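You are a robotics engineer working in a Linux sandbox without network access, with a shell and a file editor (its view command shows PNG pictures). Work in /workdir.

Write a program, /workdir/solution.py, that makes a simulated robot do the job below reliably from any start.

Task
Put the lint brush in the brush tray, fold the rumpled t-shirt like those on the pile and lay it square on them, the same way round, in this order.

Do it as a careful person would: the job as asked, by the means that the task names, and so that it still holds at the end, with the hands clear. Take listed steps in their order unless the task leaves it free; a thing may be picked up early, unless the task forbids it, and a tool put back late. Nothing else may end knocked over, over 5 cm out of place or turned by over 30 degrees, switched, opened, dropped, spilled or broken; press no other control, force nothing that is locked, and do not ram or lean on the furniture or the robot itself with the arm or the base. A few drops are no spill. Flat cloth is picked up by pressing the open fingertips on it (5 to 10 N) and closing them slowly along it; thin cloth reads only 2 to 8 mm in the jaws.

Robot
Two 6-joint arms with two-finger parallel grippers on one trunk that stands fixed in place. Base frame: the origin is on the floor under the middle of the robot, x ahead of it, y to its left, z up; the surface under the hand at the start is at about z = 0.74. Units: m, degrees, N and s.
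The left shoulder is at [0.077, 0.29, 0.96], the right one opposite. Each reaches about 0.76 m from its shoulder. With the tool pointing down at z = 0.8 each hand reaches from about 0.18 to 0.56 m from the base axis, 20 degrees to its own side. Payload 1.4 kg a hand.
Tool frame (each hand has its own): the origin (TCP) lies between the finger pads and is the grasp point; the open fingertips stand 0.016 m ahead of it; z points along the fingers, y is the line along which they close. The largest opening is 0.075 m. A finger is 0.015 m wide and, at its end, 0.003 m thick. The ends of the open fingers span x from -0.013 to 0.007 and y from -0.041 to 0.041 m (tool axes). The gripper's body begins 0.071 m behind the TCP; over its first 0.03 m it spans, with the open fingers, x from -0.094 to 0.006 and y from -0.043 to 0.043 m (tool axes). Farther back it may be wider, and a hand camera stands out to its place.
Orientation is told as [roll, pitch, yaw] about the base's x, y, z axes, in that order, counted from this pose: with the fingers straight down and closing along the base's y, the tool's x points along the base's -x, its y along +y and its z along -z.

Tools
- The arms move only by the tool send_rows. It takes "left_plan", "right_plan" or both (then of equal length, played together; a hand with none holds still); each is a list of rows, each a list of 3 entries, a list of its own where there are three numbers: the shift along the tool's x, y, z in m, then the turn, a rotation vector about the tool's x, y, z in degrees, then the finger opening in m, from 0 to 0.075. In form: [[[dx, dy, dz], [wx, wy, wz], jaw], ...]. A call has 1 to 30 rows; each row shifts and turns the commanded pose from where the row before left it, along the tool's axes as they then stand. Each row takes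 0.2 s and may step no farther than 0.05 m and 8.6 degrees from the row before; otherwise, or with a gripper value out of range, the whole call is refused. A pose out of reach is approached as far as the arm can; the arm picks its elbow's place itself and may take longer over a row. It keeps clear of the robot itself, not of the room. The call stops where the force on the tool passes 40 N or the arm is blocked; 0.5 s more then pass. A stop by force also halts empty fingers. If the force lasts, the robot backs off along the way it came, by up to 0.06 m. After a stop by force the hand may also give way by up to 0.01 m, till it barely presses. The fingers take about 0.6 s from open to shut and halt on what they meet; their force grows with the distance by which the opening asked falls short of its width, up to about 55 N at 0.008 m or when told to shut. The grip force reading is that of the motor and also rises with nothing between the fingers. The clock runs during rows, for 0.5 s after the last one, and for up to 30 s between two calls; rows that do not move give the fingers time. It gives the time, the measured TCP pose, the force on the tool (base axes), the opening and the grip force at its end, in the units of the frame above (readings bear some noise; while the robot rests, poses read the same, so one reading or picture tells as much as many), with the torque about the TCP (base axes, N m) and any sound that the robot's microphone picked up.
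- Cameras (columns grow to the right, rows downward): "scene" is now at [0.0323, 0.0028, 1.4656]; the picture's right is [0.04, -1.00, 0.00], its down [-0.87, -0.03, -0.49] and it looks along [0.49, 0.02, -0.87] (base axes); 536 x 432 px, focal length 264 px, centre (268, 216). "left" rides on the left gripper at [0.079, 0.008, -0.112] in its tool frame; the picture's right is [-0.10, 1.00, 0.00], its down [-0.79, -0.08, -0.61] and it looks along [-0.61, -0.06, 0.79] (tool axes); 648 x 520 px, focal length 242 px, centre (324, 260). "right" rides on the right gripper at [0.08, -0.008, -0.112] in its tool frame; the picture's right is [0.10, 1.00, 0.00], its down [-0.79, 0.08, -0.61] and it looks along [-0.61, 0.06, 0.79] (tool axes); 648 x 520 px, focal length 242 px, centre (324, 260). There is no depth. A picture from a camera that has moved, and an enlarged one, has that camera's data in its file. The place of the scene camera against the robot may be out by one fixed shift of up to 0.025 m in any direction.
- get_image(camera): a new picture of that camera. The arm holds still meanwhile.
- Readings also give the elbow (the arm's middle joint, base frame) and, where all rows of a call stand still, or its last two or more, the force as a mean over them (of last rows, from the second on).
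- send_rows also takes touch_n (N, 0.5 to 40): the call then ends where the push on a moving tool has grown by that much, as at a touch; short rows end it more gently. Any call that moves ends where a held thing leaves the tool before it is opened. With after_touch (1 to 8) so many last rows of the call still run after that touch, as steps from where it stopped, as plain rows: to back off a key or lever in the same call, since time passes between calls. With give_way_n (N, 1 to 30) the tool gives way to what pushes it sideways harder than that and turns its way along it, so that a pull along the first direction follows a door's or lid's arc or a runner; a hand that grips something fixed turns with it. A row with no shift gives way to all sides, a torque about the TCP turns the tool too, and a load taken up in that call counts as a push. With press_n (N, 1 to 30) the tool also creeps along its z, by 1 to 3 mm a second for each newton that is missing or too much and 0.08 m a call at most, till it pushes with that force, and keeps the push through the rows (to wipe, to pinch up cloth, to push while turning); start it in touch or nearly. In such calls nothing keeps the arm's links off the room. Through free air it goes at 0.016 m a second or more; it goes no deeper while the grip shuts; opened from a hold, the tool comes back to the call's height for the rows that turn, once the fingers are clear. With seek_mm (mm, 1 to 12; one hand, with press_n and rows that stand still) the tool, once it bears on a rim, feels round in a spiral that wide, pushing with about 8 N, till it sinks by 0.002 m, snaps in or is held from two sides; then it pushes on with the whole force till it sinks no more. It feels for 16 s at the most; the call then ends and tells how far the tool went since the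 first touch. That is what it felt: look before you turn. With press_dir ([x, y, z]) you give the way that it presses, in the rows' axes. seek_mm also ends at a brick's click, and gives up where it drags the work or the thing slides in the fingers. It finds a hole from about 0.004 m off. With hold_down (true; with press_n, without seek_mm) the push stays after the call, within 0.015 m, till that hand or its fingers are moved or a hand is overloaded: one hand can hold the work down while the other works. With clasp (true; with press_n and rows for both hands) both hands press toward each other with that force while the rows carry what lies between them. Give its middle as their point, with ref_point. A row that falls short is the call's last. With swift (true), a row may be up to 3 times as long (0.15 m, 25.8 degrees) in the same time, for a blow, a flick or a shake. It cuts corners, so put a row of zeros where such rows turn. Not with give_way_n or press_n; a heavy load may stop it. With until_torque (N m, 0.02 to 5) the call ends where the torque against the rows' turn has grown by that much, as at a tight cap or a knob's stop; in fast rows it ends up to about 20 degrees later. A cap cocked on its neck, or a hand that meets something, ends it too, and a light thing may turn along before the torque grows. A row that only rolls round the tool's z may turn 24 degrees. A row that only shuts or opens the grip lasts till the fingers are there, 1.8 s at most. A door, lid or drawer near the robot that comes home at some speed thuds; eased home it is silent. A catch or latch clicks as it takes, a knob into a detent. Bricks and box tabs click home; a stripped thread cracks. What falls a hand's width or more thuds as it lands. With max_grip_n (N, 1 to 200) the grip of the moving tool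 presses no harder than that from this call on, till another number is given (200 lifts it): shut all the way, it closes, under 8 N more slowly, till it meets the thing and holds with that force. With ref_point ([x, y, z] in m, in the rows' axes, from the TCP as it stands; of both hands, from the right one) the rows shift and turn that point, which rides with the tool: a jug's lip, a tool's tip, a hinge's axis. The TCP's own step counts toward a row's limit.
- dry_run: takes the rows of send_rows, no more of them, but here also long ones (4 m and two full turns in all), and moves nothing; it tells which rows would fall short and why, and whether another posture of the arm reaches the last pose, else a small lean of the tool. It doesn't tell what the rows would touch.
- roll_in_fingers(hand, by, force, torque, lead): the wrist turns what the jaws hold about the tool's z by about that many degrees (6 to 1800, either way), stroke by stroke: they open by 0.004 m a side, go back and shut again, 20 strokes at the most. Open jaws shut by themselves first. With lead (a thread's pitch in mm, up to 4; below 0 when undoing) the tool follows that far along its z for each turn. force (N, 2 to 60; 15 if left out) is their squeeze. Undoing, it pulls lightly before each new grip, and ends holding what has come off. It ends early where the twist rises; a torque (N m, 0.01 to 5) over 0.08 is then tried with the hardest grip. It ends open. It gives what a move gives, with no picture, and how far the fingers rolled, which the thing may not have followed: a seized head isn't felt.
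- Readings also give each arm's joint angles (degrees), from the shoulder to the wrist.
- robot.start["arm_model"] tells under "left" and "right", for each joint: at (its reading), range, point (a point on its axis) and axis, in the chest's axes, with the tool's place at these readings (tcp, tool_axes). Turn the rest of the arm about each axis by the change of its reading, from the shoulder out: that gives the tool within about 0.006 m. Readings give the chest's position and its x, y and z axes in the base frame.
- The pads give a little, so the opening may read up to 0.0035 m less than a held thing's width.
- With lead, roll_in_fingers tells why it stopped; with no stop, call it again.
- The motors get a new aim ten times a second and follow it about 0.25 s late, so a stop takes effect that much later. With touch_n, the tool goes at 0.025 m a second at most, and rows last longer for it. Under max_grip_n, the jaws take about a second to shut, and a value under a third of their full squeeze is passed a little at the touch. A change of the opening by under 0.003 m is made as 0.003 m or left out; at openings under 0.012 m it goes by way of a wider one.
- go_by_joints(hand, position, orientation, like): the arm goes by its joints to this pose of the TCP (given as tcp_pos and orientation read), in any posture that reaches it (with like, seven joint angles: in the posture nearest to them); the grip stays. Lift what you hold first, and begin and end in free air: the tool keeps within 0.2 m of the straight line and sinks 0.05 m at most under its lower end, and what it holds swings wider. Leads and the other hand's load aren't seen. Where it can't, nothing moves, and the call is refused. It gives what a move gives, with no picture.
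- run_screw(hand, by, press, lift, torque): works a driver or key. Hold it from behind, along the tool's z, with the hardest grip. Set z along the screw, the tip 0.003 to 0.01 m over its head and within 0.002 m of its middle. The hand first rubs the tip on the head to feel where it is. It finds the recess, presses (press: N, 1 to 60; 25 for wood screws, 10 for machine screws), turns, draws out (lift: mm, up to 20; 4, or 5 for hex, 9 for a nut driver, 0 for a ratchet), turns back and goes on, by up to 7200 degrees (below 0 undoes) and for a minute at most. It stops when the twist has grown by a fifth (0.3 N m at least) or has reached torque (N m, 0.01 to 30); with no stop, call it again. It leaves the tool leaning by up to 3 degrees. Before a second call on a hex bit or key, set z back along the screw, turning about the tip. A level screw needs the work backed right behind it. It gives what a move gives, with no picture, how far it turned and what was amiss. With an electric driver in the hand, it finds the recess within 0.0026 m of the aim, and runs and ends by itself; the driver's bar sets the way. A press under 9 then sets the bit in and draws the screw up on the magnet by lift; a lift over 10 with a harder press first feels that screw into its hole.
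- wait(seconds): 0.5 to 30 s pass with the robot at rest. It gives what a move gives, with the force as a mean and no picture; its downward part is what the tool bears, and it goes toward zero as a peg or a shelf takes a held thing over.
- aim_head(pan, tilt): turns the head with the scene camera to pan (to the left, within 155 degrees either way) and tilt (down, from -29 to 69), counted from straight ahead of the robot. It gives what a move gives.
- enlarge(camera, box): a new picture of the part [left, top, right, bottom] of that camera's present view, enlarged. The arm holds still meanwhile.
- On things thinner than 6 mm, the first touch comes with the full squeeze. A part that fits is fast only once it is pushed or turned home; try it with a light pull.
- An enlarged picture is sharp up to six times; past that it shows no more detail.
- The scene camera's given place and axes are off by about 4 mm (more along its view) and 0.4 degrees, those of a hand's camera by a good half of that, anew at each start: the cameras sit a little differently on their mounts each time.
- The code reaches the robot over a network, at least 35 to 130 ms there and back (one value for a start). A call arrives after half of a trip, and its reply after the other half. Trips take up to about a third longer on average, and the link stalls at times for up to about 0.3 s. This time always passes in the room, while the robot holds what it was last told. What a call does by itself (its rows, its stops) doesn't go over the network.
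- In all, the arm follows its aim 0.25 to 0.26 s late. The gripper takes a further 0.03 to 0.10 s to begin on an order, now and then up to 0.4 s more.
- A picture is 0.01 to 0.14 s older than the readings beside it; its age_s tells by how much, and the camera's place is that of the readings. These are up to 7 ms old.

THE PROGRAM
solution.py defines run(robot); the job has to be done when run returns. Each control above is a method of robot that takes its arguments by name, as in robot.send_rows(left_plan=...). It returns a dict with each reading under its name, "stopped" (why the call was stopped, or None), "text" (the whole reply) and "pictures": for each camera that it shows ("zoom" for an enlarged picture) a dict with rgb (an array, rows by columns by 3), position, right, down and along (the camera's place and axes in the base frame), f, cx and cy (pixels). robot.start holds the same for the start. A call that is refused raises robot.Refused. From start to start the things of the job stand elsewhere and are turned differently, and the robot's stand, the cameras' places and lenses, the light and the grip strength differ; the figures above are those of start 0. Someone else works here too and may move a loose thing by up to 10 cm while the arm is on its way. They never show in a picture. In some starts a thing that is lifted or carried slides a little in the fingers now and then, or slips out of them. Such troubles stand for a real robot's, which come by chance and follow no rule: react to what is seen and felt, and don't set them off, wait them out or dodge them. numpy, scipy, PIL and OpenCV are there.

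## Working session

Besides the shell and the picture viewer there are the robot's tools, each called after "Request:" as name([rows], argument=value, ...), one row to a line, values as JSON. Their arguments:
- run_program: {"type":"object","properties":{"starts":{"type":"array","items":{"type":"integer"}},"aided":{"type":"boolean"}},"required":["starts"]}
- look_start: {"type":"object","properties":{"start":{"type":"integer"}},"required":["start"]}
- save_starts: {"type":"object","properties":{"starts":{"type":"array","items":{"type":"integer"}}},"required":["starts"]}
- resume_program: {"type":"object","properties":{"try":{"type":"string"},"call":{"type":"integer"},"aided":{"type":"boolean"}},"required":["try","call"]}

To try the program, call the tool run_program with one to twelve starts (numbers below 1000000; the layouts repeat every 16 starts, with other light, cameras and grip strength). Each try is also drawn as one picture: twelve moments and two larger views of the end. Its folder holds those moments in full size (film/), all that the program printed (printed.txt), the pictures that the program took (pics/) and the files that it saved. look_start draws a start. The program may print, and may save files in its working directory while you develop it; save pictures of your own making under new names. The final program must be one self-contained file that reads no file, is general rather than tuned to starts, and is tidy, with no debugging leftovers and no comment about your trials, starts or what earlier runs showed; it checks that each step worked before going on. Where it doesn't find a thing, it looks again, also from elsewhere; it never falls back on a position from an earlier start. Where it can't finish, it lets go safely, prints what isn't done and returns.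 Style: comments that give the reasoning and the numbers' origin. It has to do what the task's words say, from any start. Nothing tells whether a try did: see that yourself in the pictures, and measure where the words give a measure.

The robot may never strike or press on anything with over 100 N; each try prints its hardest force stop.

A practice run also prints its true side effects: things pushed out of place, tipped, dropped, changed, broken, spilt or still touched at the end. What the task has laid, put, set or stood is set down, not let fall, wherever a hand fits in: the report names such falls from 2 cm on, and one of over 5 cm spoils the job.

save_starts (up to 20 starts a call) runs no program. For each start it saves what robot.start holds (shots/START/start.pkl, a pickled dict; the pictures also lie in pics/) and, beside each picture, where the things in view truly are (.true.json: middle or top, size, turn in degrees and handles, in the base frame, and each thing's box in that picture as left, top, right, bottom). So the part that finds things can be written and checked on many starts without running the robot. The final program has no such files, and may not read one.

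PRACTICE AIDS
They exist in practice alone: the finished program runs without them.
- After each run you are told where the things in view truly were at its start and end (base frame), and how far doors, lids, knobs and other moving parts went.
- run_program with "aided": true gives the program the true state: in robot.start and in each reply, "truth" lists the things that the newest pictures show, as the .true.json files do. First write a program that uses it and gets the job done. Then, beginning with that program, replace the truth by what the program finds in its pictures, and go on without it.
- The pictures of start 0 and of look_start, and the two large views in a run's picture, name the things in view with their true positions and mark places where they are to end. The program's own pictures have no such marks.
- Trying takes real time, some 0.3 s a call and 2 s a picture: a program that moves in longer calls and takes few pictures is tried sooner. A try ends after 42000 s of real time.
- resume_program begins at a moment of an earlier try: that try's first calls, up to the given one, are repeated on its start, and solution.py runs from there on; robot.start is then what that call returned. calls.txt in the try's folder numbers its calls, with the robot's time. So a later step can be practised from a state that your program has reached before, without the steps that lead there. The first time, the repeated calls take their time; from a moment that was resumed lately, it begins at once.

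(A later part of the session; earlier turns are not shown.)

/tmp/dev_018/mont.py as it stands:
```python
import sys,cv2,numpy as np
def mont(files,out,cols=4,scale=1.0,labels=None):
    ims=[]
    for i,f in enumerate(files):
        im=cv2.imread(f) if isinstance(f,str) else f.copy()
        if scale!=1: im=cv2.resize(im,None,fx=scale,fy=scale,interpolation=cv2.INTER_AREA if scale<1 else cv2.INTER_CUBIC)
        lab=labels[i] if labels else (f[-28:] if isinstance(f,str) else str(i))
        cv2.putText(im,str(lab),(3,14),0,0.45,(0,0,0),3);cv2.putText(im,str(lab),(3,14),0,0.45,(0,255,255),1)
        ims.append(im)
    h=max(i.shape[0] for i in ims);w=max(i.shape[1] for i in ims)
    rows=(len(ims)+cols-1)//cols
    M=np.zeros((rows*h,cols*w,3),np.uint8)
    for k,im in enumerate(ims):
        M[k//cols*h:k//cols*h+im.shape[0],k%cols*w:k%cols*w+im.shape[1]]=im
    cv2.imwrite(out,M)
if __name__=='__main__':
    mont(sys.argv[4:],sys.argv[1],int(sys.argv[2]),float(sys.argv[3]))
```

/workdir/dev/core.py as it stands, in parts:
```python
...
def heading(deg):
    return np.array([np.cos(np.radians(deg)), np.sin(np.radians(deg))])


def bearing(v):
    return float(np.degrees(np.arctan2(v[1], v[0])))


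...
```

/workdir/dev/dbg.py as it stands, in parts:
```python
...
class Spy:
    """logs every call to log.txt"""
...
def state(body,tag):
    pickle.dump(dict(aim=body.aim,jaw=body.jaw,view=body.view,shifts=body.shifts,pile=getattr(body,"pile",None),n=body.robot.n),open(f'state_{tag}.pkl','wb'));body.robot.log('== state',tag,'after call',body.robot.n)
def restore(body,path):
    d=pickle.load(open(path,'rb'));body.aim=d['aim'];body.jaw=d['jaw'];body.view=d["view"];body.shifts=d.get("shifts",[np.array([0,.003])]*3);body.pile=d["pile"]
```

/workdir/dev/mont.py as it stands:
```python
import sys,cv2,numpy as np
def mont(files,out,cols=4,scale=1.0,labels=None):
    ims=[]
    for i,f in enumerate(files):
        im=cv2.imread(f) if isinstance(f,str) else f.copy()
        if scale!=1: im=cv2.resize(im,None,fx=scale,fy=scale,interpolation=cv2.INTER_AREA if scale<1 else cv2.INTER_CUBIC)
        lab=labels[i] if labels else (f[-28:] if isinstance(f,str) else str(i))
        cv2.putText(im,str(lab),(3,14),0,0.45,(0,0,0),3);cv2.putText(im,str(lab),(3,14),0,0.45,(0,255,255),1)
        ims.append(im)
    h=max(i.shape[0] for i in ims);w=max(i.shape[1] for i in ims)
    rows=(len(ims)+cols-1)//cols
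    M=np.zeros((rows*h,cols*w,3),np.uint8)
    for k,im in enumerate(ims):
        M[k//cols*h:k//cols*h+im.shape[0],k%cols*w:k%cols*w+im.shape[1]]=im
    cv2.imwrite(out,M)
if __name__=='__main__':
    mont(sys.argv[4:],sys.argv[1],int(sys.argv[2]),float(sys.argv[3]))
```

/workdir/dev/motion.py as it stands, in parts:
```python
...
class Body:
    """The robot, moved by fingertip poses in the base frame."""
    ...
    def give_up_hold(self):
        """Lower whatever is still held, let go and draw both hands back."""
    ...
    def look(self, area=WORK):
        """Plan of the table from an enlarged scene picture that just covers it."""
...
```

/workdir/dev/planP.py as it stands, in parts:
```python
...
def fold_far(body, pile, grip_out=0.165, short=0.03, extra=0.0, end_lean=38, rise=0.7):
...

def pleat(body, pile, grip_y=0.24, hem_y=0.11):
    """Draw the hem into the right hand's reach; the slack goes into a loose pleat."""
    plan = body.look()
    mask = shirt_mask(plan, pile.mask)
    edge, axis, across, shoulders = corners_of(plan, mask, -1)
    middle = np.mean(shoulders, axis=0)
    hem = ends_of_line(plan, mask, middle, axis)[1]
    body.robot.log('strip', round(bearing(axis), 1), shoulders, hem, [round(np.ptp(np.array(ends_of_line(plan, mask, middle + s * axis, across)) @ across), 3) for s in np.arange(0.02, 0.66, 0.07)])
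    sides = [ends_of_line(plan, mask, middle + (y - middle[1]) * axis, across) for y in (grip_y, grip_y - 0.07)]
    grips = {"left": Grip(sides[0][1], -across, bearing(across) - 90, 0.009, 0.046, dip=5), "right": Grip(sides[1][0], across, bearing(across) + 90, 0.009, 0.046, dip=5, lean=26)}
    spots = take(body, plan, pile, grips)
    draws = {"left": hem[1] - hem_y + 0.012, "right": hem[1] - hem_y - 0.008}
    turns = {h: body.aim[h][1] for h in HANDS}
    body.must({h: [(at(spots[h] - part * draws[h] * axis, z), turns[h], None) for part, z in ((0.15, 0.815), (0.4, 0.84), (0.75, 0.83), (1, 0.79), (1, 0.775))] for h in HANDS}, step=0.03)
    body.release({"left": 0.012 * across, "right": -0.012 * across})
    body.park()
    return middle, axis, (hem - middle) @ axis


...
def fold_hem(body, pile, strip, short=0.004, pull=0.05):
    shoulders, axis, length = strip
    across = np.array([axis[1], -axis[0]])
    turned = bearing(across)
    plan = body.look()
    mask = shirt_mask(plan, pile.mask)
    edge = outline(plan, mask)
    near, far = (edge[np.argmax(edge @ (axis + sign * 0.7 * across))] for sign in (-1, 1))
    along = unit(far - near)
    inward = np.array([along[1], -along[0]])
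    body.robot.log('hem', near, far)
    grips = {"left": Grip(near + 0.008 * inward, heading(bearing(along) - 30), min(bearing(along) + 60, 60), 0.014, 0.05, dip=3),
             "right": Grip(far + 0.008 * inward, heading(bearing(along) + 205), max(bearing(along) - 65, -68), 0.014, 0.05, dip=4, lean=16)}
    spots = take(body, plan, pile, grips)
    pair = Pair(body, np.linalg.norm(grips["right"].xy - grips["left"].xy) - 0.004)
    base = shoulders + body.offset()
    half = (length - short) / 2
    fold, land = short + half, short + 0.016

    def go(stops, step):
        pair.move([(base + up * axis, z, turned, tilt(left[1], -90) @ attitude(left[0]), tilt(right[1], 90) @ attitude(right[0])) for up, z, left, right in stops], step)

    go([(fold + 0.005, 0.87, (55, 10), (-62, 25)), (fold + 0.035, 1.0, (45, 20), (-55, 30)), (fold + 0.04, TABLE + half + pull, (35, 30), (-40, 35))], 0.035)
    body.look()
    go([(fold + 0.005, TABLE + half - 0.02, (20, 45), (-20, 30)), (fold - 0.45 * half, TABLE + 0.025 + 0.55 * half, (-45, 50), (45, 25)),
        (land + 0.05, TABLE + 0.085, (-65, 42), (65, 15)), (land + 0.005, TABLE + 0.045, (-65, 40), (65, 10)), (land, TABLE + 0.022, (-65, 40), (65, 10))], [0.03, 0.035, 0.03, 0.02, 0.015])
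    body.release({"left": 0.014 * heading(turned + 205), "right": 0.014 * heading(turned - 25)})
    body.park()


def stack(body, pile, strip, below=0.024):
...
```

```bash
cd /workdir && cat /tmp/simP.py dev/dbg.py dev/sim.py dev/fake.py dev/clear.py dev/st.py dev/stage.py dev/v.py dev/m.py
```

```text
import sys;sys.path.insert(0,'/workdir/dev')
from sim import *
import planP
STRIP=[(.215,.435),(.5,.435),(.5,-.22),(.44,-.245),(.43,-.23),(.36,-.22),(.29,-.23),(.278,-.245),(.22,-.22)]
PLEAT=[(.22,.115),(.5,.105)]+STRIP[2:]
PACK=[(.215,.115),(.5,.115)]+STRIP[2:]
s=stage('pleat',planP.pleat,STRIP);stage('hem',planP.fold_hem,PLEAT,strip=s);stage('stack',planP.stack,PACK,strip=s);print(f.now['clock'])
import sys,time,pickle,json,numpy as np
class Spy:
    """logs every call to log.txt"""
    def __init__(s,robot):
        s._r=robot;s.Refused=robot.Refused;s.start=dict(robot.start);s.n=0;s.t0=time.time();s.truth=robot.start.get('truth')
        s.f=open('log.txt','w',buffering=1)
        if 'arm_model' not in s.start: s.start['arm_model']=pickle.load(open('/workdir/shots/0/start.pkl','rb'))['arm_model']
        s.body=None
    def log(s,*a): print(*a,file=s.f)
    def shirt(s):
        for t in s.truth or []:
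            if t['name']=='cleanroom t-shirt': return t
    def __getattr__(s,name):
        fn=getattr(s._r,name)
        def call(**kw):
            r=fn(**kw);s.n+=1
            if r.get('truth'): s.truth=r['truth']
            o={k:(len(v) if 'plan' in k else v) for k,v in kw.items()}
            s.log(f'#{s.n} {name} {o} t={r.get("clock")} real={time.time()-s.t0:.0f}',*(['STOP',r['stopped']] if r.get('stopped') else []),*[f'!!{k}: {v}' for k,v in r.items() if 'reach' in k or 'sound' in k or 'short' in k])
            if name=='send_rows':
                for h in('left','right'):
                    if h+'_plan' in kw: s.log('     ',h[0],r[h+'_tcp_pos'],r[h+'_orientation'],'F',r[h+'_wrist_force'],'w',r[h+'_width'],'g',r[h+'_gripper_force'])
            if name in('enlarge','get_image') and kw['camera']=='scene' and r.get('truth') and s.shirt():
                t=s.shirt();s.log('      shirt',t.get('own_corners'),'neck',t.get('neck'),'open',t.get('lies_open'),'top',t.get('top_z'),{k:v for k,v in t.items() if k not in('own_corners','neck','lies_open','top_z','corners','box','name','centre')})
            if name=='enlarge' and r.get('truth'): s.log('      things',[(t['name'][:10],t.get('centre') or t.get('top'),t.get('yaw'),t.get('tilt'),t.get('size')) for t in r['truth'] if t['name']!='cleanroom t-shirt'])
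            return r
        return call
def which(robot):
    import os
    return int(os.getcwd().split('start')[-1].split('_')[0])
def state(body,tag):
    pickle.dump(dict(aim=body.aim,jaw=body.jaw,view=body.view,shifts=body.shifts,pile=getattr(body,"pile",None),n=body.robot.n),open(f'state_{tag}.pkl','wb'));body.robot.log('== state',tag,'after call',body.robot.n)
def restore(body,path):
    d=pickle.load(open(path,'rb'));body.aim=d['aim'];body.jaw=d['jaw'];body.view=d["view"];body.shifts=d.get("shifts",[np.array([0,.003])]*3);body.pile=d["pile"]
import sys,os;sys.path.insert(0,'/workdir/dev')
import fake,cloth,dbg,shape,motion
from cloth import *
from top import loadpic
os.makedirs('/tmp/f_start0',exist_ok=True)
Z='/workdir/runs/016_start1/pics/030_zoom.png'
base=loadpic(Z)
def paint(poly):
    """the start picture with the shirt replaced by a polygon"""
    p=dict(base);im=p['rgb'].copy();q=dict(p,position=p['position']+[.004,.001,-.013])
    P=lambda pts:np.round(project(q,[(x,y,.745) for x,y in pts])).astype(np.int32)
    cv2.fillPoly(im,[P([(.19,.3),(.66,.3),(.66,-.18),(.63,-.25),(.19,-.25)])],[200,185,165]);cv2.fillPoly(im,[P([(x+.012,y) for x,y in poly])],[65,105,145]);p['rgb']=im;return p
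DOWNP=[(.215,.435),(.6,.435),(.6,.05),(.66,.02),(.72,-.08),(.5,-.2),(.44,-.225),(.43,-.21),(.36,-.2),(.29,-.21),(.278,-.225),(.215,-.205)]
STRIP=[(.215,.435),(.5,.435),(.5,-.205),(.44,-.225),(.43,-.21),(.36,-.2),(.29,-.21),(.278,-.225),(.215,-.205)]
PLEAT=[(.23,.135),(.51,.135)]+STRIP[2:]
PACK=[(.215,.135),(.5,.135)]+STRIP[2:]
class F(fake.Fake):
    cur=base
    def enlarge(s,**k): return {'pictures':{'zoom':s.cur}}
os.chdir('/tmp/f_start0');f=F([]);r=dbg.Spy(f);b=Body(r);b.face_table();b.park();b.view=loadpic('/workdir/runs/016_start1/pics/002_scene.png')
cloth.sight=lambda plan,near,pile,guess:(guess,0)
g0=Body.glance
def glance(self,hand,xy,z=.745,size=.12):
    p=g0(self,hand,xy,z,size);p.blue[:]=False;return p
Body.glance=glance
pile=Pile(b.look());print(pile.middle,pile.length,pile.width,pile.yaw)
def stage(n,fn,poly=None,**k):
    print('--',n,'from call',f.t)
    if poly: f.cur=paint(poly)
    return fn(b,pile,**k)
UP1=[(.215,.44),(.6,.435),(.59,.05),(.63,.04),(.69,-.06),(.5,-.19),(.44,-.225),(.43,-.21),(.36,-.2),(.29,-.21),(.278,-.225),(.215,-.205)]
if __name__=='__main__':
    stage('spread',spread);stage('turn',turn_over,UP1);stage('far',fold_far,DOWNP);s=stage('pleat',pleat,STRIP);stage('hem',fold_hem,PLEAT,strip=s);stage('stack',stack,PACK);print(f.now['clock'])
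"""dry run of the solution against saved pictures: checks code paths and reach"""
import sys,pickle,glob,numpy as np,os
from top import loadpic
from core import *
from clear import clearance
class Fake:
    Refused=RuntimeError
    def __init__(s,zooms):
        s.start=pickle.load(open('/workdir/shots/1/start.pkl','rb'));s.now=dict(s.start);s.now.pop('pictures');s.zooms=list(zooms);s.t=0
        s.reach={h:Reach(s.start['arm_model'][h],s.start['chest position']) for h in HANDS}
    def send_rows(s,**kw):
        r=dict(s.now);pose={h:(np.array(r[h+'_tcp_pos']),Rotation.from_euler('xyz',r[h+'_orientation'],degrees=True).as_matrix()@DOWN) for h in HANDS}
        n=max(len(v) for k,v in kw.items() if k.endswith('_plan'));worst=(1,'');bad=None
        for i in range(n):
            for h in HANDS:
                if h+'_plan' not in kw: continue
                d,w,j=kw[h+'_plan'][i];p,R=pose[h];k=3 if kw.get('swift') else 1
                assert np.linalg.norm(d)<=.05*k and np.linalg.norm(w)<=8.6*k,(d,w)
                p=p+R@d;R=R@spin(np.radians(w));pose[h]=p,R
                sl,q,dd=s.reach[h].solve(p,R)
                if sl<.001 or dd<.1 or (np.abs(q-[0,90,0])>[87,87,117]).any(): bad=(h,i,np.round(p,3),round(sl,3),np.round(q),round(dd,2))
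                r[h+'_tcp_pos']=list(np.round(p,5));r[h+'_orientation']=list(Rotation.from_matrix(R@DOWN).as_euler('xyz',degrees=True));r[h+'_width']=max(j,.004)
            c=clearance(pose,.035)
            if c[0]<worst[0]: worst=(round(c[0],3),c[1],i,[np.round(pose[h][0],2).tolist() for h in HANDS])
        if bad: print('UNREACH call',s.t,*bad)
        if worst[0]<.015: print('CLOSE call',s.t,*worst)
        s.t+=1;r['clock']=round(r['clock']+.2*n+.6,1);s.now=r;return r
    def aim_head(s,**k): return s.now
    def get_image(s,camera): return {'pictures':{camera:loadpic('/workdir/runs/007_start1/pics/003_scene.png') if camera=='scene' else s.start['pictures'][camera]}}
    def enlarge(s,**k): return {'pictures':{'zoom':loadpic(s.zooms.pop(0) if len(s.zooms)>1 else s.zooms[0])}}
if __name__=='__main__':
    os.makedirs('/tmp/f_start0',exist_ok=True);zs=[os.path.abspath(z) for z in sys.argv[1:]];os.chdir('/tmp/f_start0')
    import runpy
    runpy.run_path('/workdir/solution.py')['run'](Fake(zs))
"""capsule model of the arms: clearance between them, to the wall, platform and table"""
import pickle,numpy as np
from core import *
S=pickle.load(open('/workdir/shots/1/start.pkl','rb'))
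REACH={h:Reach(S['arm_model'][h],S['chest position']) for h in HANDS}
def parts(h,tcp,R):
    r=REACH[h];wrist=tcp-R@r.tool;out=at(unit(wrist[:2]-r.base),0);z=R[:,2];u=unit([z@out,z[2]])
    v=np.array([np.linalg.norm(wrist[:2]-r.base),wrist[2]])-r.neck*u-r.shoulder;d=np.linalg.norm(v)
    a=np.arccos(np.clip((d*d+r.upper**2-r.fore**2)/(2*d*r.upper),-1,1));e=r.shoulder+r.upper*heading(bearing(v)+np.degrees(a))
    P=lambda q:at(r.base,q[1])+out*q[0]
    T=lambda *q:tcp+R@np.array(q)
    segs={'base':(at(r.base,.89),P(r.shoulder),.05),'upper':(P(r.shoulder),P(e),.045),'fore':(P(e),P(r.shoulder+v),.045),'neck':(P(r.shoulder+v),wrist,.04),
          'hand':(wrist,T(-.044,0,-.105),.036),'rail':(T(-.044,-.025,-.09),T(-.044,.025,-.09),.03),'rail2':(T(-.075,0,-.086),T(-.01,0,-.086),.02),'cam':(T(-.02,0,-.125),T(.08,0,-.115),.018),'finger':(T(-.04,0,-.07),T(0,0,.006),.01)}
    s=np.linspace(0,1,9)[:,None]
    return {k:(a+(b-a)*s,rad) for k,(a,b,rad) in segs.items()}
def clearance(poses,margin=0):
    P={h:parts(h,*poses[h]) for h in HANDS};out=[]
    for k,(a,ra) in P['left'].items():
        for m,(b,rb) in P['right'].items(): out.append((np.linalg.norm(a[:,None]-b,axis=2).min()-ra-rb-margin-(.02 if margin and 'upper' in (k,m) else 0),f'L{k}-R{m}'))
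    for h in HANDS:
        out.append((room(poses[h][0]+TIP*poses[h][1][:,2],poses[h][1])+.008,h+' platform'))
        for k,(a,r) in P[h].items():
            out.append((.495-a[:,1].max()-r+.015,f'{h} {k}-wall'))
            if k!='finger':
                top=np.where((a[:,1]<-.24)&(a[:,0]<.56),.78,.74);out.append(((a[:,2]-top).min()-r+.015,f'{h} {k}-table'))
            if k not in('base','upper'): out.append((np.linalg.norm(a[:,:2]-[0,0],axis=1).min()-r-.04,f'{h} {k}-post'))
    return min(out)
"""st.py out cols res run tags [starts]: top view of the first zoom picture after each named state"""
import sys,glob,re,os
from top import *
from mont import mont
out,cols,res,run,tags=sys.argv[1:6];starts=sys.argv[6:];ims=[];lab=[]
for d in sorted(glob.glob(f'runs/{run}_start*'),key=lambda d:int(d.split('start')[-1])):
    s=d.split('start')[-1]
    if starts and s not in starts: continue
    txt=open(d+'/log.txt').read();z=sorted(glob.glob(d+'/pics/*zoom.png'))
    for tag in tags.split(','):
        m=re.search(r'== state '+tag+r'\b',txt)
        k=len(re.findall(r'#\d+ enlarge',txt[:m.start()])) if m else 999
        if k>=len(z):
            continue
        p=loadpic(z[k]);p['position']=p['position']+[.004,.001,-.013]
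        yr=(-.6,-.1) if tag=='done' else (float(os.environ.get('Y0',-.3)),.5)
        ims.append(top(p,z=.79 if tag=='done' else .745,res=float(res),xr=(.15,float(os.environ.get('X1',.76))),yr=yr));lab.append(f'{s} {tag}')
mont(ims,out,int(cols),1,lab)
"""stage.py run stage... : log lines of the named stages, compact"""
import sys,re,glob
run=sys.argv[1];want=sys.argv[2].split(',');starts=sys.argv[3:]
for d in sorted(glob.glob(f'runs/{run}_start*')):
    if starts and d.split('start')[-1] not in starts: continue
    txt=open(d+'/log.txt').read();parts=re.split(r'== state (\w+).*\n',txt);print('=====',d)
    for body,name in zip(parts[::2],parts[1::2]+['rest']):
        if name not in want: continue
        out=[]
        for l in body.split('\n'):
            if re.match(r'#\d+ (get_image|enlarge)',l) or l.strip().startswith(('shirt','things')) or not l: continue
            l=re.sub(r"\{'(left|right)_plan': (\d+)(, 'right_plan': \d+)?",r'\2',l);l=re.sub(r" real=\d+|'press_dir': \[.*?\], |'|send_rows|\}| hand out of reach, approached as far as the arm can","",l)
            l=re.sub(r'(\.\d{3})\d+',r'\1',l);l=re.sub(r'\[([-\d]+)\.\d, ([-\d]+)\.\d, ([-\d]+)\.\d\]',r'[\1 \2 \3]',l).replace('0.','.').replace(',','')
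            if l.startswith('  '): out[-1]+=' |'+l.strip()
            else: out.append(l)
        print('\n'.join(out))
"""v.py out cols res file... : top views for scene pictures"""
import sys,glob
from top import *
from mont import mont
fs=sys.argv[4:];ims=[]
for f in fs:
    p=loadpic(f)
    if 'zoom' in f or 'scene' in f: p['position']=p['position']+[.004,.001,-.013]
    ims.append(top(p,res=float(sys.argv[3]),xr=(.14,.8),yr=(float(__import__("os").environ.get("Y0",-.62)),.52)))
mont(ims,sys.argv[1],int(sys.argv[2]),1,[f.replace('runs/','').replace('/pics','') for f in fs])
"""m.py out cols height file... : montage with a common height"""
import sys,cv2
from mont import mont
H=int(sys.argv[3]);fs=sys.argv[4:];ims=[cv2.imread(f) for f in fs]
mont([cv2.resize(i,None,fx=H/i.shape[0],fy=H/i.shape[0],interpolation=cv2.INTER_AREA) for i in ims],sys.argv[1],int(sys.argv[2]),1,[f.replace('runs/','').replace('/pics','') for f in fs])
```

```bash
cd /workdir && python3 - <<'E'
import re
s=open('dev/planP.py').read()
s=s.replace("hem_y=0.11)","hem_y=0.085)")
s=s.replace('max(bearing(along) - 65, -68), 0.014, 0.05, dip=4, lean=16)','np.clip(bearing(along) - 75, -82, -76), 0.014, 0.05, dip=1)')
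s=s.replace('heading(bearing(along) + 205)','heading(bearing(along) + 195)')
s=s.replace('(55, 10), (-62, 25))','(55, 10), (-70, 25))').replace('(45, 20), (-55, 30))','(45, 20), (-60, 30))')
open('dev/planP.py','w').write(s)
s=open('/tmp/simP.py').read()
s=s.replace("PLEAT=[(.22,.115),(.5,.105)]","PLEAT=[(.22,.095),(.5,.08)]")
open('/tmp/simP.py','w').write(s)
E
python3 /tmp/simP.py; grep -n "hem" /tmp/f_start0/log.txt | head; cat dev/brush.py
```

```text
[ 0.36881494 -0.389617  ] 0.3566902160644531 0.2831850891113281 0.8615261912345886
-- pleat from call 1
CLOSE call 7 0.01 right platform 3 [[0.51, -0.11, 0.79], [0.22, -0.18, 0.79]]
-- hem from call 9
-- stack from call 18
CLOSE call 26 0.012 Lrail-Rupper 1 [[0.24, -0.19, 0.82], [0.51, -0.2, 0.76]]
CLOSE call 27 0.011 Lrail-Rupper 0 [[0.24, -0.19, 0.82], [0.51, -0.2, 0.76]]
100.0
38:hem [0.232 0.094] [0.51  0.078]
from motion import *

GRIP_BACK = 0.036
HANDLE = 0.011
RELAY, RELAY_YAW = np.array([0.325, 0.21]), -5.0


def brush_attitude(body, hand, spot, yaw):
    """Fingers across the handle. The right hand takes it leaned, as it has to be at the far tray, so the brush lands nearly flat."""
    reach = body.reach[hand]
    turns = sorted((yaw, yaw + 180), key=lambda turn: abs(wrap(turn)))
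    options = [attitude(turns[0], lean, turns[0] + 90) for lean in (22, 26, 30) if hand == "right"]
    options += [reach.leaned(spot, attitude(turn), lean) for turn in turns for lean in range(0, 57, 2)]
    for R in options:
        if min(reach.slack(spot, R), reach.slack(spot + 0.04 * UP, R)) > 0.012:
            return R
    raise Trouble("the brush is out of reach")


def grip_brush(body, hand, middle, yaw, on_cloth):
    """Grip the handle just behind the head. Returns the gripped point of its axis, the brush's bearing and the tool's attitude."""
    spot = at(middle - GRIP_BACK * heading(yaw), TABLE)
    R = brush_attitude(body, hand, spot, yaw)
    high = 0.06 if spot[1] > 0.19 else 0.1
    body.must({hand: [(spot + [0.02, 0, 0.17], R, OPEN), (spot + high * UP, R, OPEN)]})
    near = body.glance(hand, middle, TABLE + BRUSH_TOP, 0.16)
    pad = find_pad(near)
    body.robot.log('pad', hand, middle.round(3), round(yaw), pad)
    if pad:
        # A pad that looks too long lies higher than the table: on the shirt or on the pile.
        eye = near.pic["position"][2]
        top = eye - (eye - near.z) * PAD_LENGTH / pad[2]
        top = np.clip(top, near.z, near.z + 0.045) if on_cloth else near.z
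        yaw += wrap(pad[1] - yaw, 180)
        seen = near.lift(pad[0], top) - PAD_TO_MIDDLE * heading(yaw)
        if np.linalg.norm(seen - middle) > 0.045 + top - near.z:
            raise Trouble("the brush has been moved")
        spot = at(seen - GRIP_BACK * heading(yaw), top - BRUSH_TOP)
        R = brush_attitude(body, hand, spot, yaw)
    tip = spot + HANDLE * UP + 0.008 * R[:, 2] + 0.014 * abs(R[2, 1]) * UP
    # Along the fingers' own line the handle stays between them, whatever its true height.
    above = tip - 0.04 * R[:, 2]
    body.must({hand: (above, R, 0.058)}, step=0.03)
    body.settle({hand: above}, tries=1)
    body.play(body.tracks({hand: [(body.aim[hand][0] + 0.034 * R[:, 2], None, None)]}, 0.012))
    body.press_shut([hand], TABLE, 2, 0.04)
    if not 0.015 < body.width(hand) < 0.04:
        raise Trouble("the fingers missed the brush's handle")
    return spot + HANDLE * UP, yaw, R, tip


def carry_brush(body, hand, way, step):
    body.must({hand: way}, step=step)
    if body.width(hand) < 0.012:
        raise Trouble("the brush slipped out of the fingers")


def let_go_brush(body, hand):
    p, R = body.aim[hand]
    body.jaws([hand], [0.042])
    body.go({hand: [(p - 0.045 * R[:, 2] + 0.02 * UP, R, None), (p - 0.1 * R[:, 2] + 0.06 * UP, R, None)]}, step=[0.02, 0.045])


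def pass_brush_on(body, middle, yaw, on_cloth):
    """The left hand lays the brush where the right hand, which alone reaches the tray, can take it."""
    hold, yaw, R, tip = grip_brush(body, "left", middle, yaw, on_cloth)
    turn = wrap(RELAY_YAW - yaw, 180)
    R2 = attitude(RELAY_YAW)
    goal = at(RELAY - GRIP_BACK * heading(yaw + turn), TABLE + 0.004)
    carry_brush(body, "left", [(at(goal, tip[2] + 0.025), R2, None), (goal, R2, None)], [0.03, 0.012])
    let_go_brush(body, "left")
    body.park(["left"])


def tray_pose(body, tray, hold, yaw, R, tip):
    """Tool pose that lays the held brush along the tray's middle, rolled as little as the reach allows."""
    centre, tray_yaw = tray[:2]
    along = heading(tray_yaw)
    centre = centre - along * np.clip(0.1 * along @ (centre - body.reach["right"].base), -0.012, 0.012)
    for roll in sorted(range(-20, 51, 2), key=abs):
        for head in (tray_yaw, tray_yaw + 180):
            out = head + 90 if heading(head + 90) @ (centre - body.reach["right"].base) > 0 else head - 90
            out += 0.4 * wrap(body.reach["right"].toward(centre) - out)
            turn = tilt(roll, out) @ spin(np.radians(head - yaw) * UP)
            # A rolled head touches the tray's floor with its edge, 0.024 m from the axis.
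            goal = at(centre - GRIP_BACK * heading(head), TABLE + 0.006 + HANDLE + 0.02 * abs(np.sin(np.radians(roll)))) + turn @ (tip - hold)
            R2 = turn @ R
            if min(body.reach["right"].slack(goal + rise * UP, R2) for rise in (0, 0.035)) > 0.012:
                return goal, R2
    raise Trouble("the tray is out of reach")


def tray_offset(body, tray):
    """How far the right hand's camera sees the tray to the side of where the scene camera put it."""
    centre, yaw = tray[:2]
    near = body.glance("right", centre, TABLE + TRAY_RIM * 0.7, 0.2)
    side = heading(wrap(yaw + 90, 180))
    # Only the picture above the fingertips is free of the gripper.
    free = near.seen & (project(near.pic, np.dstack([near.xy, np.full(near.seen.shape, near.z)]))[..., 1] < project(near.pic, body.pose("right")[0])[1] - 10)
    along, across = (near.xy - centre) @ heading(yaw), (near.xy - centre) @ side
    band = free & (np.abs(along) < 0.1) & (np.abs(across) < 0.095) & ~near.blue
    dull = opened(band & (near.light < 0.7 * np.percentile(near.light[band], 90)), 0.004)
    if dull.sum() < 500:
        return np.zeros(2)
    # The held brush hides the far rim; the near one is 0.056 m from the middle.
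    shift = np.percentile(across[dull], 1) + 0.056
    body.robot.log('tray', round(shift, 3), dull.sum())
    return side * shift if abs(shift) < 0.03 else np.zeros(2)


def put_in_tray(body, middle, yaw, on_cloth):
    body.must({"right": (np.array([0.32, -0.1, 0.935]), attitude(20), None)})
    hold, yaw, R, tip = grip_brush(body, "right", middle, yaw, on_cloth)
    tray = find_tray(body.look())
    if tray is None:
        raise Trouble("the tray is not to be seen")
    goal, R2 = tray_pose(body, tray, hold, yaw, R, tip)
    # Low over the rumpled shirt (0.05 m high), so that a brush that slips doesn't fall far.
    half = R @ spin(Rotation.from_matrix(R.T @ R2).as_rotvec() / 2)
    carry_brush(body, "right", [(at(tip, 0.83), R, None), (np.array([0.47, -0.06, 0.85]), half, None),
                                (at(goal - [0.04, 0, 0], 0.84), R2, None), (goal + 0.04 * UP, R2, None)], [0.025, 0.04, 0.04, 0.025])
    goal = goal + at(tray_offset(body, tray), 0)
    body.play(body.tracks({"right": [(goal + 0.025 * UP + body.aim["right"][0] - body.pose("right")[0], R2, None)]}, 0.015))
    body.settle({"right": goal + 0.025 * UP}, tries=1)
    body.play(body.tracks({"right": [(body.aim["right"][0] - 0.027 * UP, None, None)]}, 0.009))
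    let_go_brush(body, "right")
    body.park(["right"])


def in_tray(brush, tray):
    """Both ends of the brush (0.185 x 0.048 m) lie within the tray's floor (0.25 x 0.1 m)."""
    ends = brush[0] + np.outer([-0.085, 0.085], heading(brush[1])) - tray[0]
    return np.all(np.abs(ends @ heading(tray[1])) < 0.125) and np.all(np.abs(ends @ heading(tray[1] + 90)) < [0.04, 0.025])


def stow_brush(body):
    for attempt in range(8):
        plan = body.look()
        brush, tray = find_brush(plan), find_tray(plan)
        body.robot.log('brush', brush, tray)
        try:
            if not brush or not tray:
                raise Trouble("the brush or its tray is not to be seen")
            if in_tray(brush, tray):
                return
            grip = at(brush[0] - GRIP_BACK * heading(brush[1]), TABLE)
            on_cloth = plan.blue[np.linalg.norm(plan.xy - grip[:2], axis=-1) < 0.04].mean() > 0.35
            if grip[1] > 0.19 and (np.linalg.norm(brush[0] - RELAY) > 0.035 or abs(wrap(brush[1] - RELAY_YAW, 180)) > 20):
                pass_brush_on(body, *brush, on_cloth)
            else:
                put_in_tray(body, *brush, on_cloth)
        except Trouble as trouble:
            print("Brush:", trouble)
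            body.give_up_hold()
    raise Trouble("the brush is not in its tray")
```

```bash
cd /workdir && cat > solution.py <<'E'
import sys;sys.path.insert(0,'/workdir/dev')
from planP import *
import dbg,traceback
def run(robot):
    robot=dbg.Spy(robot);b=Body(robot);dbg.restore(b,'/workdir/runs/031_start0/state_flat.pkl');pile=b.pile
    try:
        fold_far(b,pile);dbg.state(b,'strip')
        s=pleat(b,pile);print(s);dbg.state(b,'pleat')
        fold_hem(b,pile,s);dbg.state(b,'packet')
        stack(b,pile,s);dbg.state(b,'done')
    except Exception as e: print(repr(e),traceback.format_exc().split('\n')[-6:-3]);b.give_up_hold()
    b.look();b.look((.16,.62,-.6,-.2))
E
grep -n "hem_y\|-82" dev/planP.py | cut -c1-160
```

```text
46:def pleat(body, pile, grip_y=0.24, hem_y=0.085):
57:    draws = {"left": hem[1] - hem_y + 0.012, "right": hem[1] - hem_y - 0.008}
90:             "right": Grip(far + 0.008 * inward, heading(bearing(along) + 195), np.clip(bearing(along) - 75, -82, -76), 0.014, 0.05, dip=1)}
```

Request:
resume_program(try="031_start0", call=115, aided=true)

```text
start 0: the program ran to its end; ended at 344 s after 77 calls; force stops 0; side effects: none; picture: runs/036_start0/film.png
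truly, at the start (base frame, m): lint brush middle [0.439, 0.333, 0.752], turned -24.0 degrees; brush tray top [0.726, -0.392, 0.744], turned -59.0 degrees; cleanroom t-shirt middle [0.451, -0.041, 0.754], its own corners (two of the hem, then the upper outer ends) [[0.212, 0.164, 0.742], [0.201, -0.19, 0.764], [0.577, -0.237, 0.743], [0.594, 0.231, 0.747]], the middle of its top edge [0.597, -0.049, 0.77], 44% lying open; folded cleanroom t-shirt middle [0.367, -0.396, 0.769], turned -89.0 degrees; folded cleanroom t-shirt middle [0.385, -0.403, 0.749], turned -91.0 degrees
truly, at the end (base frame, m): lint brush middle [0.739, -0.386, 0.756], turned -57.0 degrees; brush tray top [0.726, -0.392, 0.744], turned -59.0 degrees; cleanroom t-shirt middle [0.327, -0.352, 0.802], its own corners (two of the hem, then the upper outer ends) [[0.48, -0.287, 0.795], [0.442, -0.44, 0.789], [0.239, -0.358, 0.836], [0.282, -0.302, 0.83]], the middle of its top edge [0.356, -0.328, 0.815], 25% lying open; folded cleanroom t-shirt middle [0.367, -0.396, 0.769], turned -89.0 degrees; folded cleanroom t-shirt middle [0.385, -0.403, 0.749], turned -91.0 degrees
(array([ 0.37712429, -0.2266186 ]), array([-0.02198169,  0.99975837]), np.float64(0.6630000000000015))
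```

```bash
cd /workdir && X1=.62 Y0=-.58 python3 dev/st.py view/a.png 2 0.0015 036 strip,pleat,packet,done; python3 dev/stage.py 036 pleat,packet,done,rest | cut -c1-230; ls runs/036_start0/pics
```

```text
===== runs/036_start0
strip 91.3 [array([ .240 -.227]) array([ .514 -.225])] [.362 .436 ] [np.float64(.257) np.float64(.275) np.float64(.277) np.float64(.281) np.float64(.281) np.float64(.284) np.float64(.283) np.float64(.279) np.float64(.275) np.float
#18  25 t=229.3 |l [.502 .241 .824] [-4 -0 -88] F [-3 2 1] w .046 g .1 |r [.230 .151 .819] [-4 -25 94] F [-3 -9 1] w .045 g .1
sight left [.5   .243] [-.002  .003] .026
sight right [.238 .167] [.006 .001] .004
#21  2 t=23.4 |l [.503 .242 .781] [-4 -0 -88] F [0 -0 2] w .046 g .2 |r [.242 .155 .782] [-5 -25 94] F [-2 -4 3] w .045 g .1
#22  1 t=231.2 |l [.500 .244 .777] [-4 -0 -88] F [1 -0 1] w .046 g .1 |r [.241 .150 .776] [-5 -25 94] F [0 -0 2] w .045 g .2
#23  2 t=232.1 |l [.501 .244 .757] [-4 -0 -88] F [-1 -0 3] w .046 g .5 |r [.241 .151 .761] [-5 -25 94] F [-1 -2 6] w .045 g .0
#24  10 press_n: 6 max_grip_n: 35 t=236.3 |l [.499 .248 .755] [-4 0 -88] F [-1 -2 10] w .002 g 33.7 |r [.252 .166 .761] [-8 -28 95] F [-2 -5 9] w .004 g 34.1
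#25  2 t=237.3 |l [.490 .250 .788] [-6 1 -88] F [-0 -0 -3] w .002 g 33.2 |r [.243 .145 .789] [-5 -23 94] F [0 3 -4] w .003 g 34.0
#26  17 t=241.2 |l [.502 -.107 .803] [20 -22 -93] F [-5 7 2] w .002 g 33.1 |r [.253 -.182 .807] [-6 -25 94] F [-1 1 2] w .004 g 33.9
#27  8 t=243.6 |l [.497 -.090 .880] [22 -23 -94] F [3 -4 0] w .024 g .1 |r [.231 -.204 .889] [-4 -24 93] F [0 0 -4] w .024 g .0
#28  20 t=248.2 |l [.198 .330 1.030] [1 -15 0] F [2 -1 2] w .074 g .0 |r [.182 -.480 1.021] [-1 -10 -49] F [4 -2 2] w .074 g .0
hem [.244 .07 ] [.52  .076]
#30  21 t=253.0 |l [.255 .058 .812] [-2 -1 60] F [-2 4 1] w .049 g .1 |r [.503 .048 .812] [-2 36 -76] F [-14 -5 2] w .049 g .0
sight left [.256 .055] [-.007 -.012] .006
sight right [.507 .064] [-.    -.003] .008
#33  2 t=254.1 |l [.254 .039 .782] [-3 -0 60] F [0 1 2] w .049 g .1 |r [.513 .040 .775] [-2 36 -77] F [0 0 0] w .049 g .0
#34  1 t=254.9 |l [.247 .043 .777] [-3 -0 60] F [2 -0 0] w .049 g .1 |r [.514 .038 .775] [-1 36 -76] F [-1 0 1] w .049 g .0
#35  2 t=255.8 |l [.249 .039 .760] [-4 -0 60] F [1 1 6] w .049 g .0 |r [.516 .039 .761] [-1 36 -76] F [-6 -2 4] w .049 g .0
#36  10 press_n: 6 max_grip_n: 35 t=259.8 |l [.261 .028 .760] [-7 1 60] F [-1 0 11] w .004 g 34.0 |r [.516 .046 .759] [-2 38 -77] F [-5 -3 7] w .002 g 34.1
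#37  2 t=261.0 |l [.245 .046 .810] [-3 -0 60] F [-0 -0 -4] w .004 g 34.1 |r [.509 .042 .786] [-4 37 -78] F [-5 -2 -0] w .002 g 33.8
#38  15 t=264.5 |l [.244 .152 1.125] [-38 11 28] F [0 -0 -3] w .004 g 34.3 |r [.481 .140 1.107] [68 11 -22] F [0 1 -1] w .002 g 33.8
#40  27 t=27.6 |l [.260 -.197 .782] [-19 -36 -58] F [-1 6 3] w .004 g 33.3 |r [.491 -.203 .795] [5 -8 64] F [-1 1 2] w .002 g 33.5
#41  8 t=277.6 |l [.241 -.178 .855] [-18 -35 -58] F [0 -1 -0] w .025 g .0 |r [.506 -.22 .868] [5 -7 64] F [-1 0 -4] w .025 g .1
#42  17 t=281.5 |l [.200 .334 1.023] [1 -15 -0] F [2 -1 2] w .075 g .1 |r [.184 -.479 1.017] [-1 -11 -49] F [4 -2 1] w .075 g .1
packet 5.0 [ .233 -.246] [ .575 -.227] size .321 .345 (array([ .239 -.214]) array([ .562 -.186]))
#44  16 t=285.4 |l [.250 -.207 .808] [9 -18 -77] F [-3 15 -0] w .054 g .1
sight left [ .252 -.211] [-.004 -.011] .001
#46  1 t=286.3 |l [.239 -.213 .786] [9 -18 -77] F [0 -2 2] w .054 g .0
#47  1 t=287.0 |l [.238 -.210 .779] [9 -17 -77] F [0 -1 0] w .054 g .1
#48  2 t=288.0 |l [.239 -.212 .765] [9 -18 -77] F [0 -0 6] w .054 g .0
#49  10 press_n: 8 max_grip_n: 35 t=292.8 |l [.248 -.216 .762] [12 -19 -78] F [-1 6 10] w .007 g 35.2
#50  2 t=293.7 |l [.240 -.201 .777] [11 -15 -78] F [-0 3 -3] w .006 g 33.0
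#51  6 t=295.5 |l [.247 -.2 .781] [-36 -31 -49] F [4 -5 -1] w .006 g 31.2
#52  26 t=301.2 |r [.545 -.193 .820] [12 -22 65] F [-2 -1 1] w .053 g .1
sight right [ .55  -.182] [-.029  .009] .036
#54  2 t=302.3 |r [.522 -.192 .769] [13 -21 65] F [12 0 -1] w .053 g .0
#55  1 t=303.0 |r [.519 -.192 .774] [14 -21 64] F [0 -0 -2] w .053 g .0
#56  1 t=303.8 |r [.523 -.191 .783] [13 -21 65] F [-4 -0 -1] w .053 g .0
#57  2 t=304.8 |r [.533 -.189 .780] [11 -22 65] F [-0 -0 2] w .053 g .0
#58  10 press_n: 8 max_grip_n: 35 t=309.7 |r [.533 -.188 .756] [11 -23 65] F [-3 -1 9] w .002 g 33.7
#59  2 t=31.7 |r [.519 -.189 .780] [15 -21 64] F [-0 0 -3] w .002 g 33.4
spots {left: array([ .248 -.222]) right: array([ .521 -.173]) {left: array([ .252 -.220  .747]) right: array([ .533  -.181   .741])
carry .280 .254 .066 [ .215 -.399] [ .454  -.399]
#60  8 t=313.3 |l [.241 -.102 .945] [-42 -26 -25] F [-0 0 -1] w .005 g 35.1 |r [.511 -.100 .945] [17 -26 34] F [5 1 0] w .002 g 33.6
#62  11 t=316.2 |l [.239 -.046 1.088] [-53 6 6] F [-0 2 -1] w .005 g 34.0 |r [.508 -.091 1.082] [46 -5 -28] F [2 0 0] w .002 g 33.7
#64  23 t=321.4 |l [.219 -.241 1.074] [-71 -18 -5] F [2 -5 0] w .005 g 33.5 |r [.219 -.528 1.103] [12 -15 -130] F [0 -2 1] w .002 g 33.5
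#67  17 t=325.5 |l [.443 -.226 .834] [-37 -49 -23] F [-4 2 1] w .005 g 32.6 |r [.450 -.518 .841] [1 20 -131] F [-6 6 0] w .002 g 34.0
#69  8 t=332.5 |l [.435 -.168 .902] [-35 -49 -23] F [6 -8 -2] w .030 g .0
#70  8 t=334.7 |l [.351 -.073 .951] [-8 -18 -28] F [8 -9 1] w .030 g .0
#72  2 t=335.7 |r [.452 -.536 .842] [0 20 -132] F [-6 10 -0] w .002 g 33.2
#73  8 t=338.5 |r [.442 -.567 .919] [-0 20 -133] F [-0 1 -3] w .029 g .0
#74  8 t=34.9 |r [.354 -.516 .992] [-0 -0 -80] F [-1 0 -0] w .029 g .1
#75  13 t=344.0 |l [.198 .334 1.038] [0 -16 -0] F [1 -1 2] w .075 g .1 |r [.183 -.476 1.022] [-1 -10 -49] F [2 -0 2] w .074 g .1

144_zoom.json
144_zoom.png
146_left.json
146_left.png
147_right.json
147_right.png
158_zoom.json
158_zoom.png
162_zoom.json
162_zoom.png
165_left.json
165_left.png
166_right.json
166_right.png
176_zoom.json
176_zoom.png
178_left.json
178_left.png
179_right.json
179_right.png
187_zoom.json
187_zoom.png
192_zoom.json
192_zoom.png
194_left.json
194_left.png
203_right.json
203_right.png
212_zoom.json
212_zoom.png
214_scene.json
214_scene.png
216_scene.json
216_scene.png
217_right.json
217_right.png
219_scene.json
219_scene.png
222_zoom.json
222_zoom.png
228_zoom.json
228_zoom.png
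229_zoom.json
229_zoom.png
```

View /workdir/view/a.png

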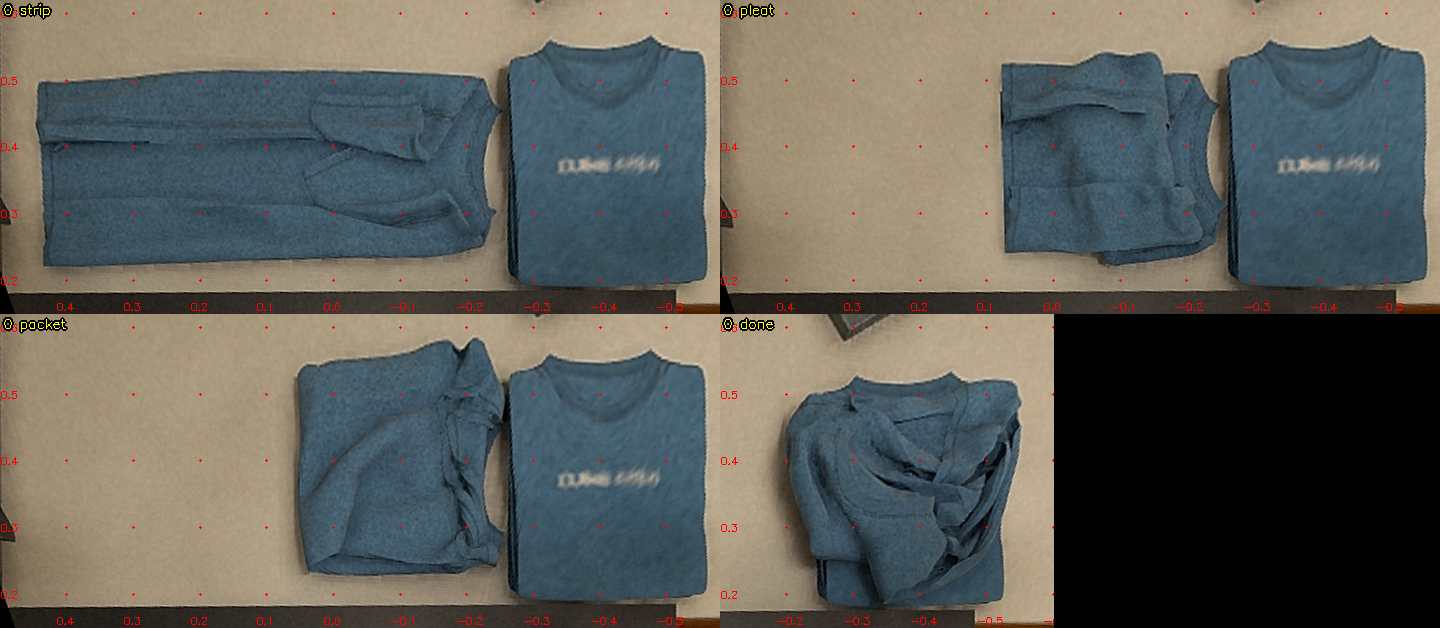

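```bash
cd /workdir && P=runs/036_start0/pics; python3 dev/m.py view/a.png 2 480 $P/176_zoom.png $P/187_zoom.png $P/192_zoom.png $P/212_zoom.png; ls runs/036_start0/film
```

```text
00_193s.png
01_204s.png
02_216s.png
03_244s.png
04_260s.png
05_278s.png
06_293s.png
07_310s.png
08_316s.png
09_326s.png
10_344s.png
11_344s.png
```

View /workdir/view/a.png

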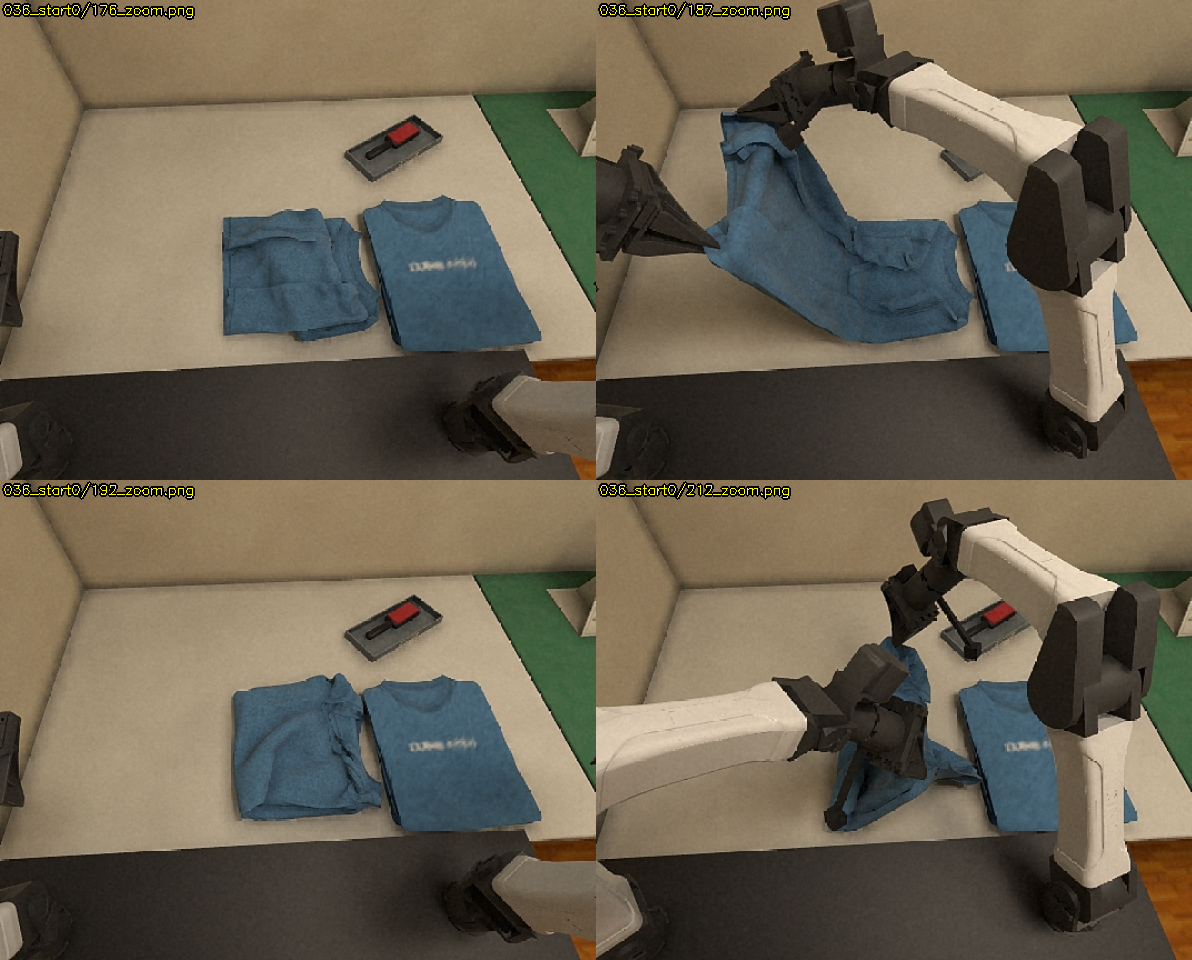

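```bash
cd /workdir && ls runs/*/state_packet.pkl; ls runs/*/state_done.pkl; sed -n 1,200p dev/planQ.py | grep -n "def \|\"\"\"" ; grep -n "def \|\"\"\"" dev/planD.py
```

```text
runs/020_start4/state_packet.pkl
runs/023_start4/state_packet.pkl
runs/024_start4/state_packet.pkl
runs/029_start4/state_packet.pkl
runs/031_start0/state_packet.pkl
runs/031_start2/state_packet.pkl
runs/035_start0/state_packet.pkl
runs/036_start0/state_packet.pkl
runs/008_start0/state_done.pkl
runs/008_start1/state_done.pkl
runs/008_start5/state_done.pkl
runs/009_start0/state_done.pkl
runs/009_start1/state_done.pkl
runs/009_start2/state_done.pkl
runs/009_start3/state_done.pkl
runs/009_start4/state_done.pkl
runs/009_start5/state_done.pkl
runs/010_start3/state_done.pkl
runs/010_start4/state_done.pkl
runs/031_start0/state_done.pkl
runs/031_start2/state_done.pkl
runs/032_start0/state_done.pkl
runs/032_start1/state_done.pkl
runs/032_start2/state_done.pkl
runs/032_start3/state_done.pkl
runs/032_start4/state_done.pkl
runs/032_start5/state_done.pkl
runs/036_start0/state_done.pkl
4:def fold_far(body, pile, grip_out=0.165, short=0.03, extra=0.0, end_lean=38, rise=0.7):
23:    def place(h, part, z, more=0.0):
24:        """part: 1 at the grip, 0 over the fold, -1 at the mirrored grip."""
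40:def corners_of(plan, mask, end):
41:    """A strip's near and far corners at one end (-1: right, 1: left), and its direction."""
46:def fold_collar(body, pile, yaw=50, turn_y=-0.21, fold_y=-0.222, size=0.36):
66:    def go(stops, step, **how):
96:def hem_of(plan, middle, axis, across):
97:    """The middle of the strip's left end."""
105:def stack(body, pile, below=0.04):
127:    def go(stops, step, **how):
4:def hang(body, pile, right_yaw=15, line_yaws=(-20, 50)):
21:def lay_strip(body, line, lag=0.018, near=0.255, width=0.286, out=0.6, top=1.32, low=0.0, bulge=0.03):
36:def fold_onto_pile(body, pile, length=0.365):
49:def carry_folded(body, pile, spots, length):
58:    def go(stops, step, **how):
```

```bash
cd /workdir && for r in 020 023 024 029 031 035; do X1=.62 Y0=-.35 python3 dev/st.py view/s$r.png 4 0.002 $r strip,packet 2>/dev/null; done; python3 - <<'E'
import cv2,numpy as np,os
ims=[cv2.imread(f'/workdir/view/s{r}.png') for r in ['020','023','024','029','031','035'] if os.path.exists(f'/workdir/view/s{r}.png')]
print([i.shape for i in ims])
W=max(i.shape[1] for i in ims)
cv2.imwrite('/workdir/view/a.png',np.vstack([np.pad(i,((0,0),(0,W-i.shape[1]),(0,0))) for i in ims])[:, :1700])
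E
```

```text
[(235, 1700, 3), (235, 1700, 3), (235, 1700, 3), (235, 1700, 3), (470, 1700, 3), (235, 1700, 3)]
```

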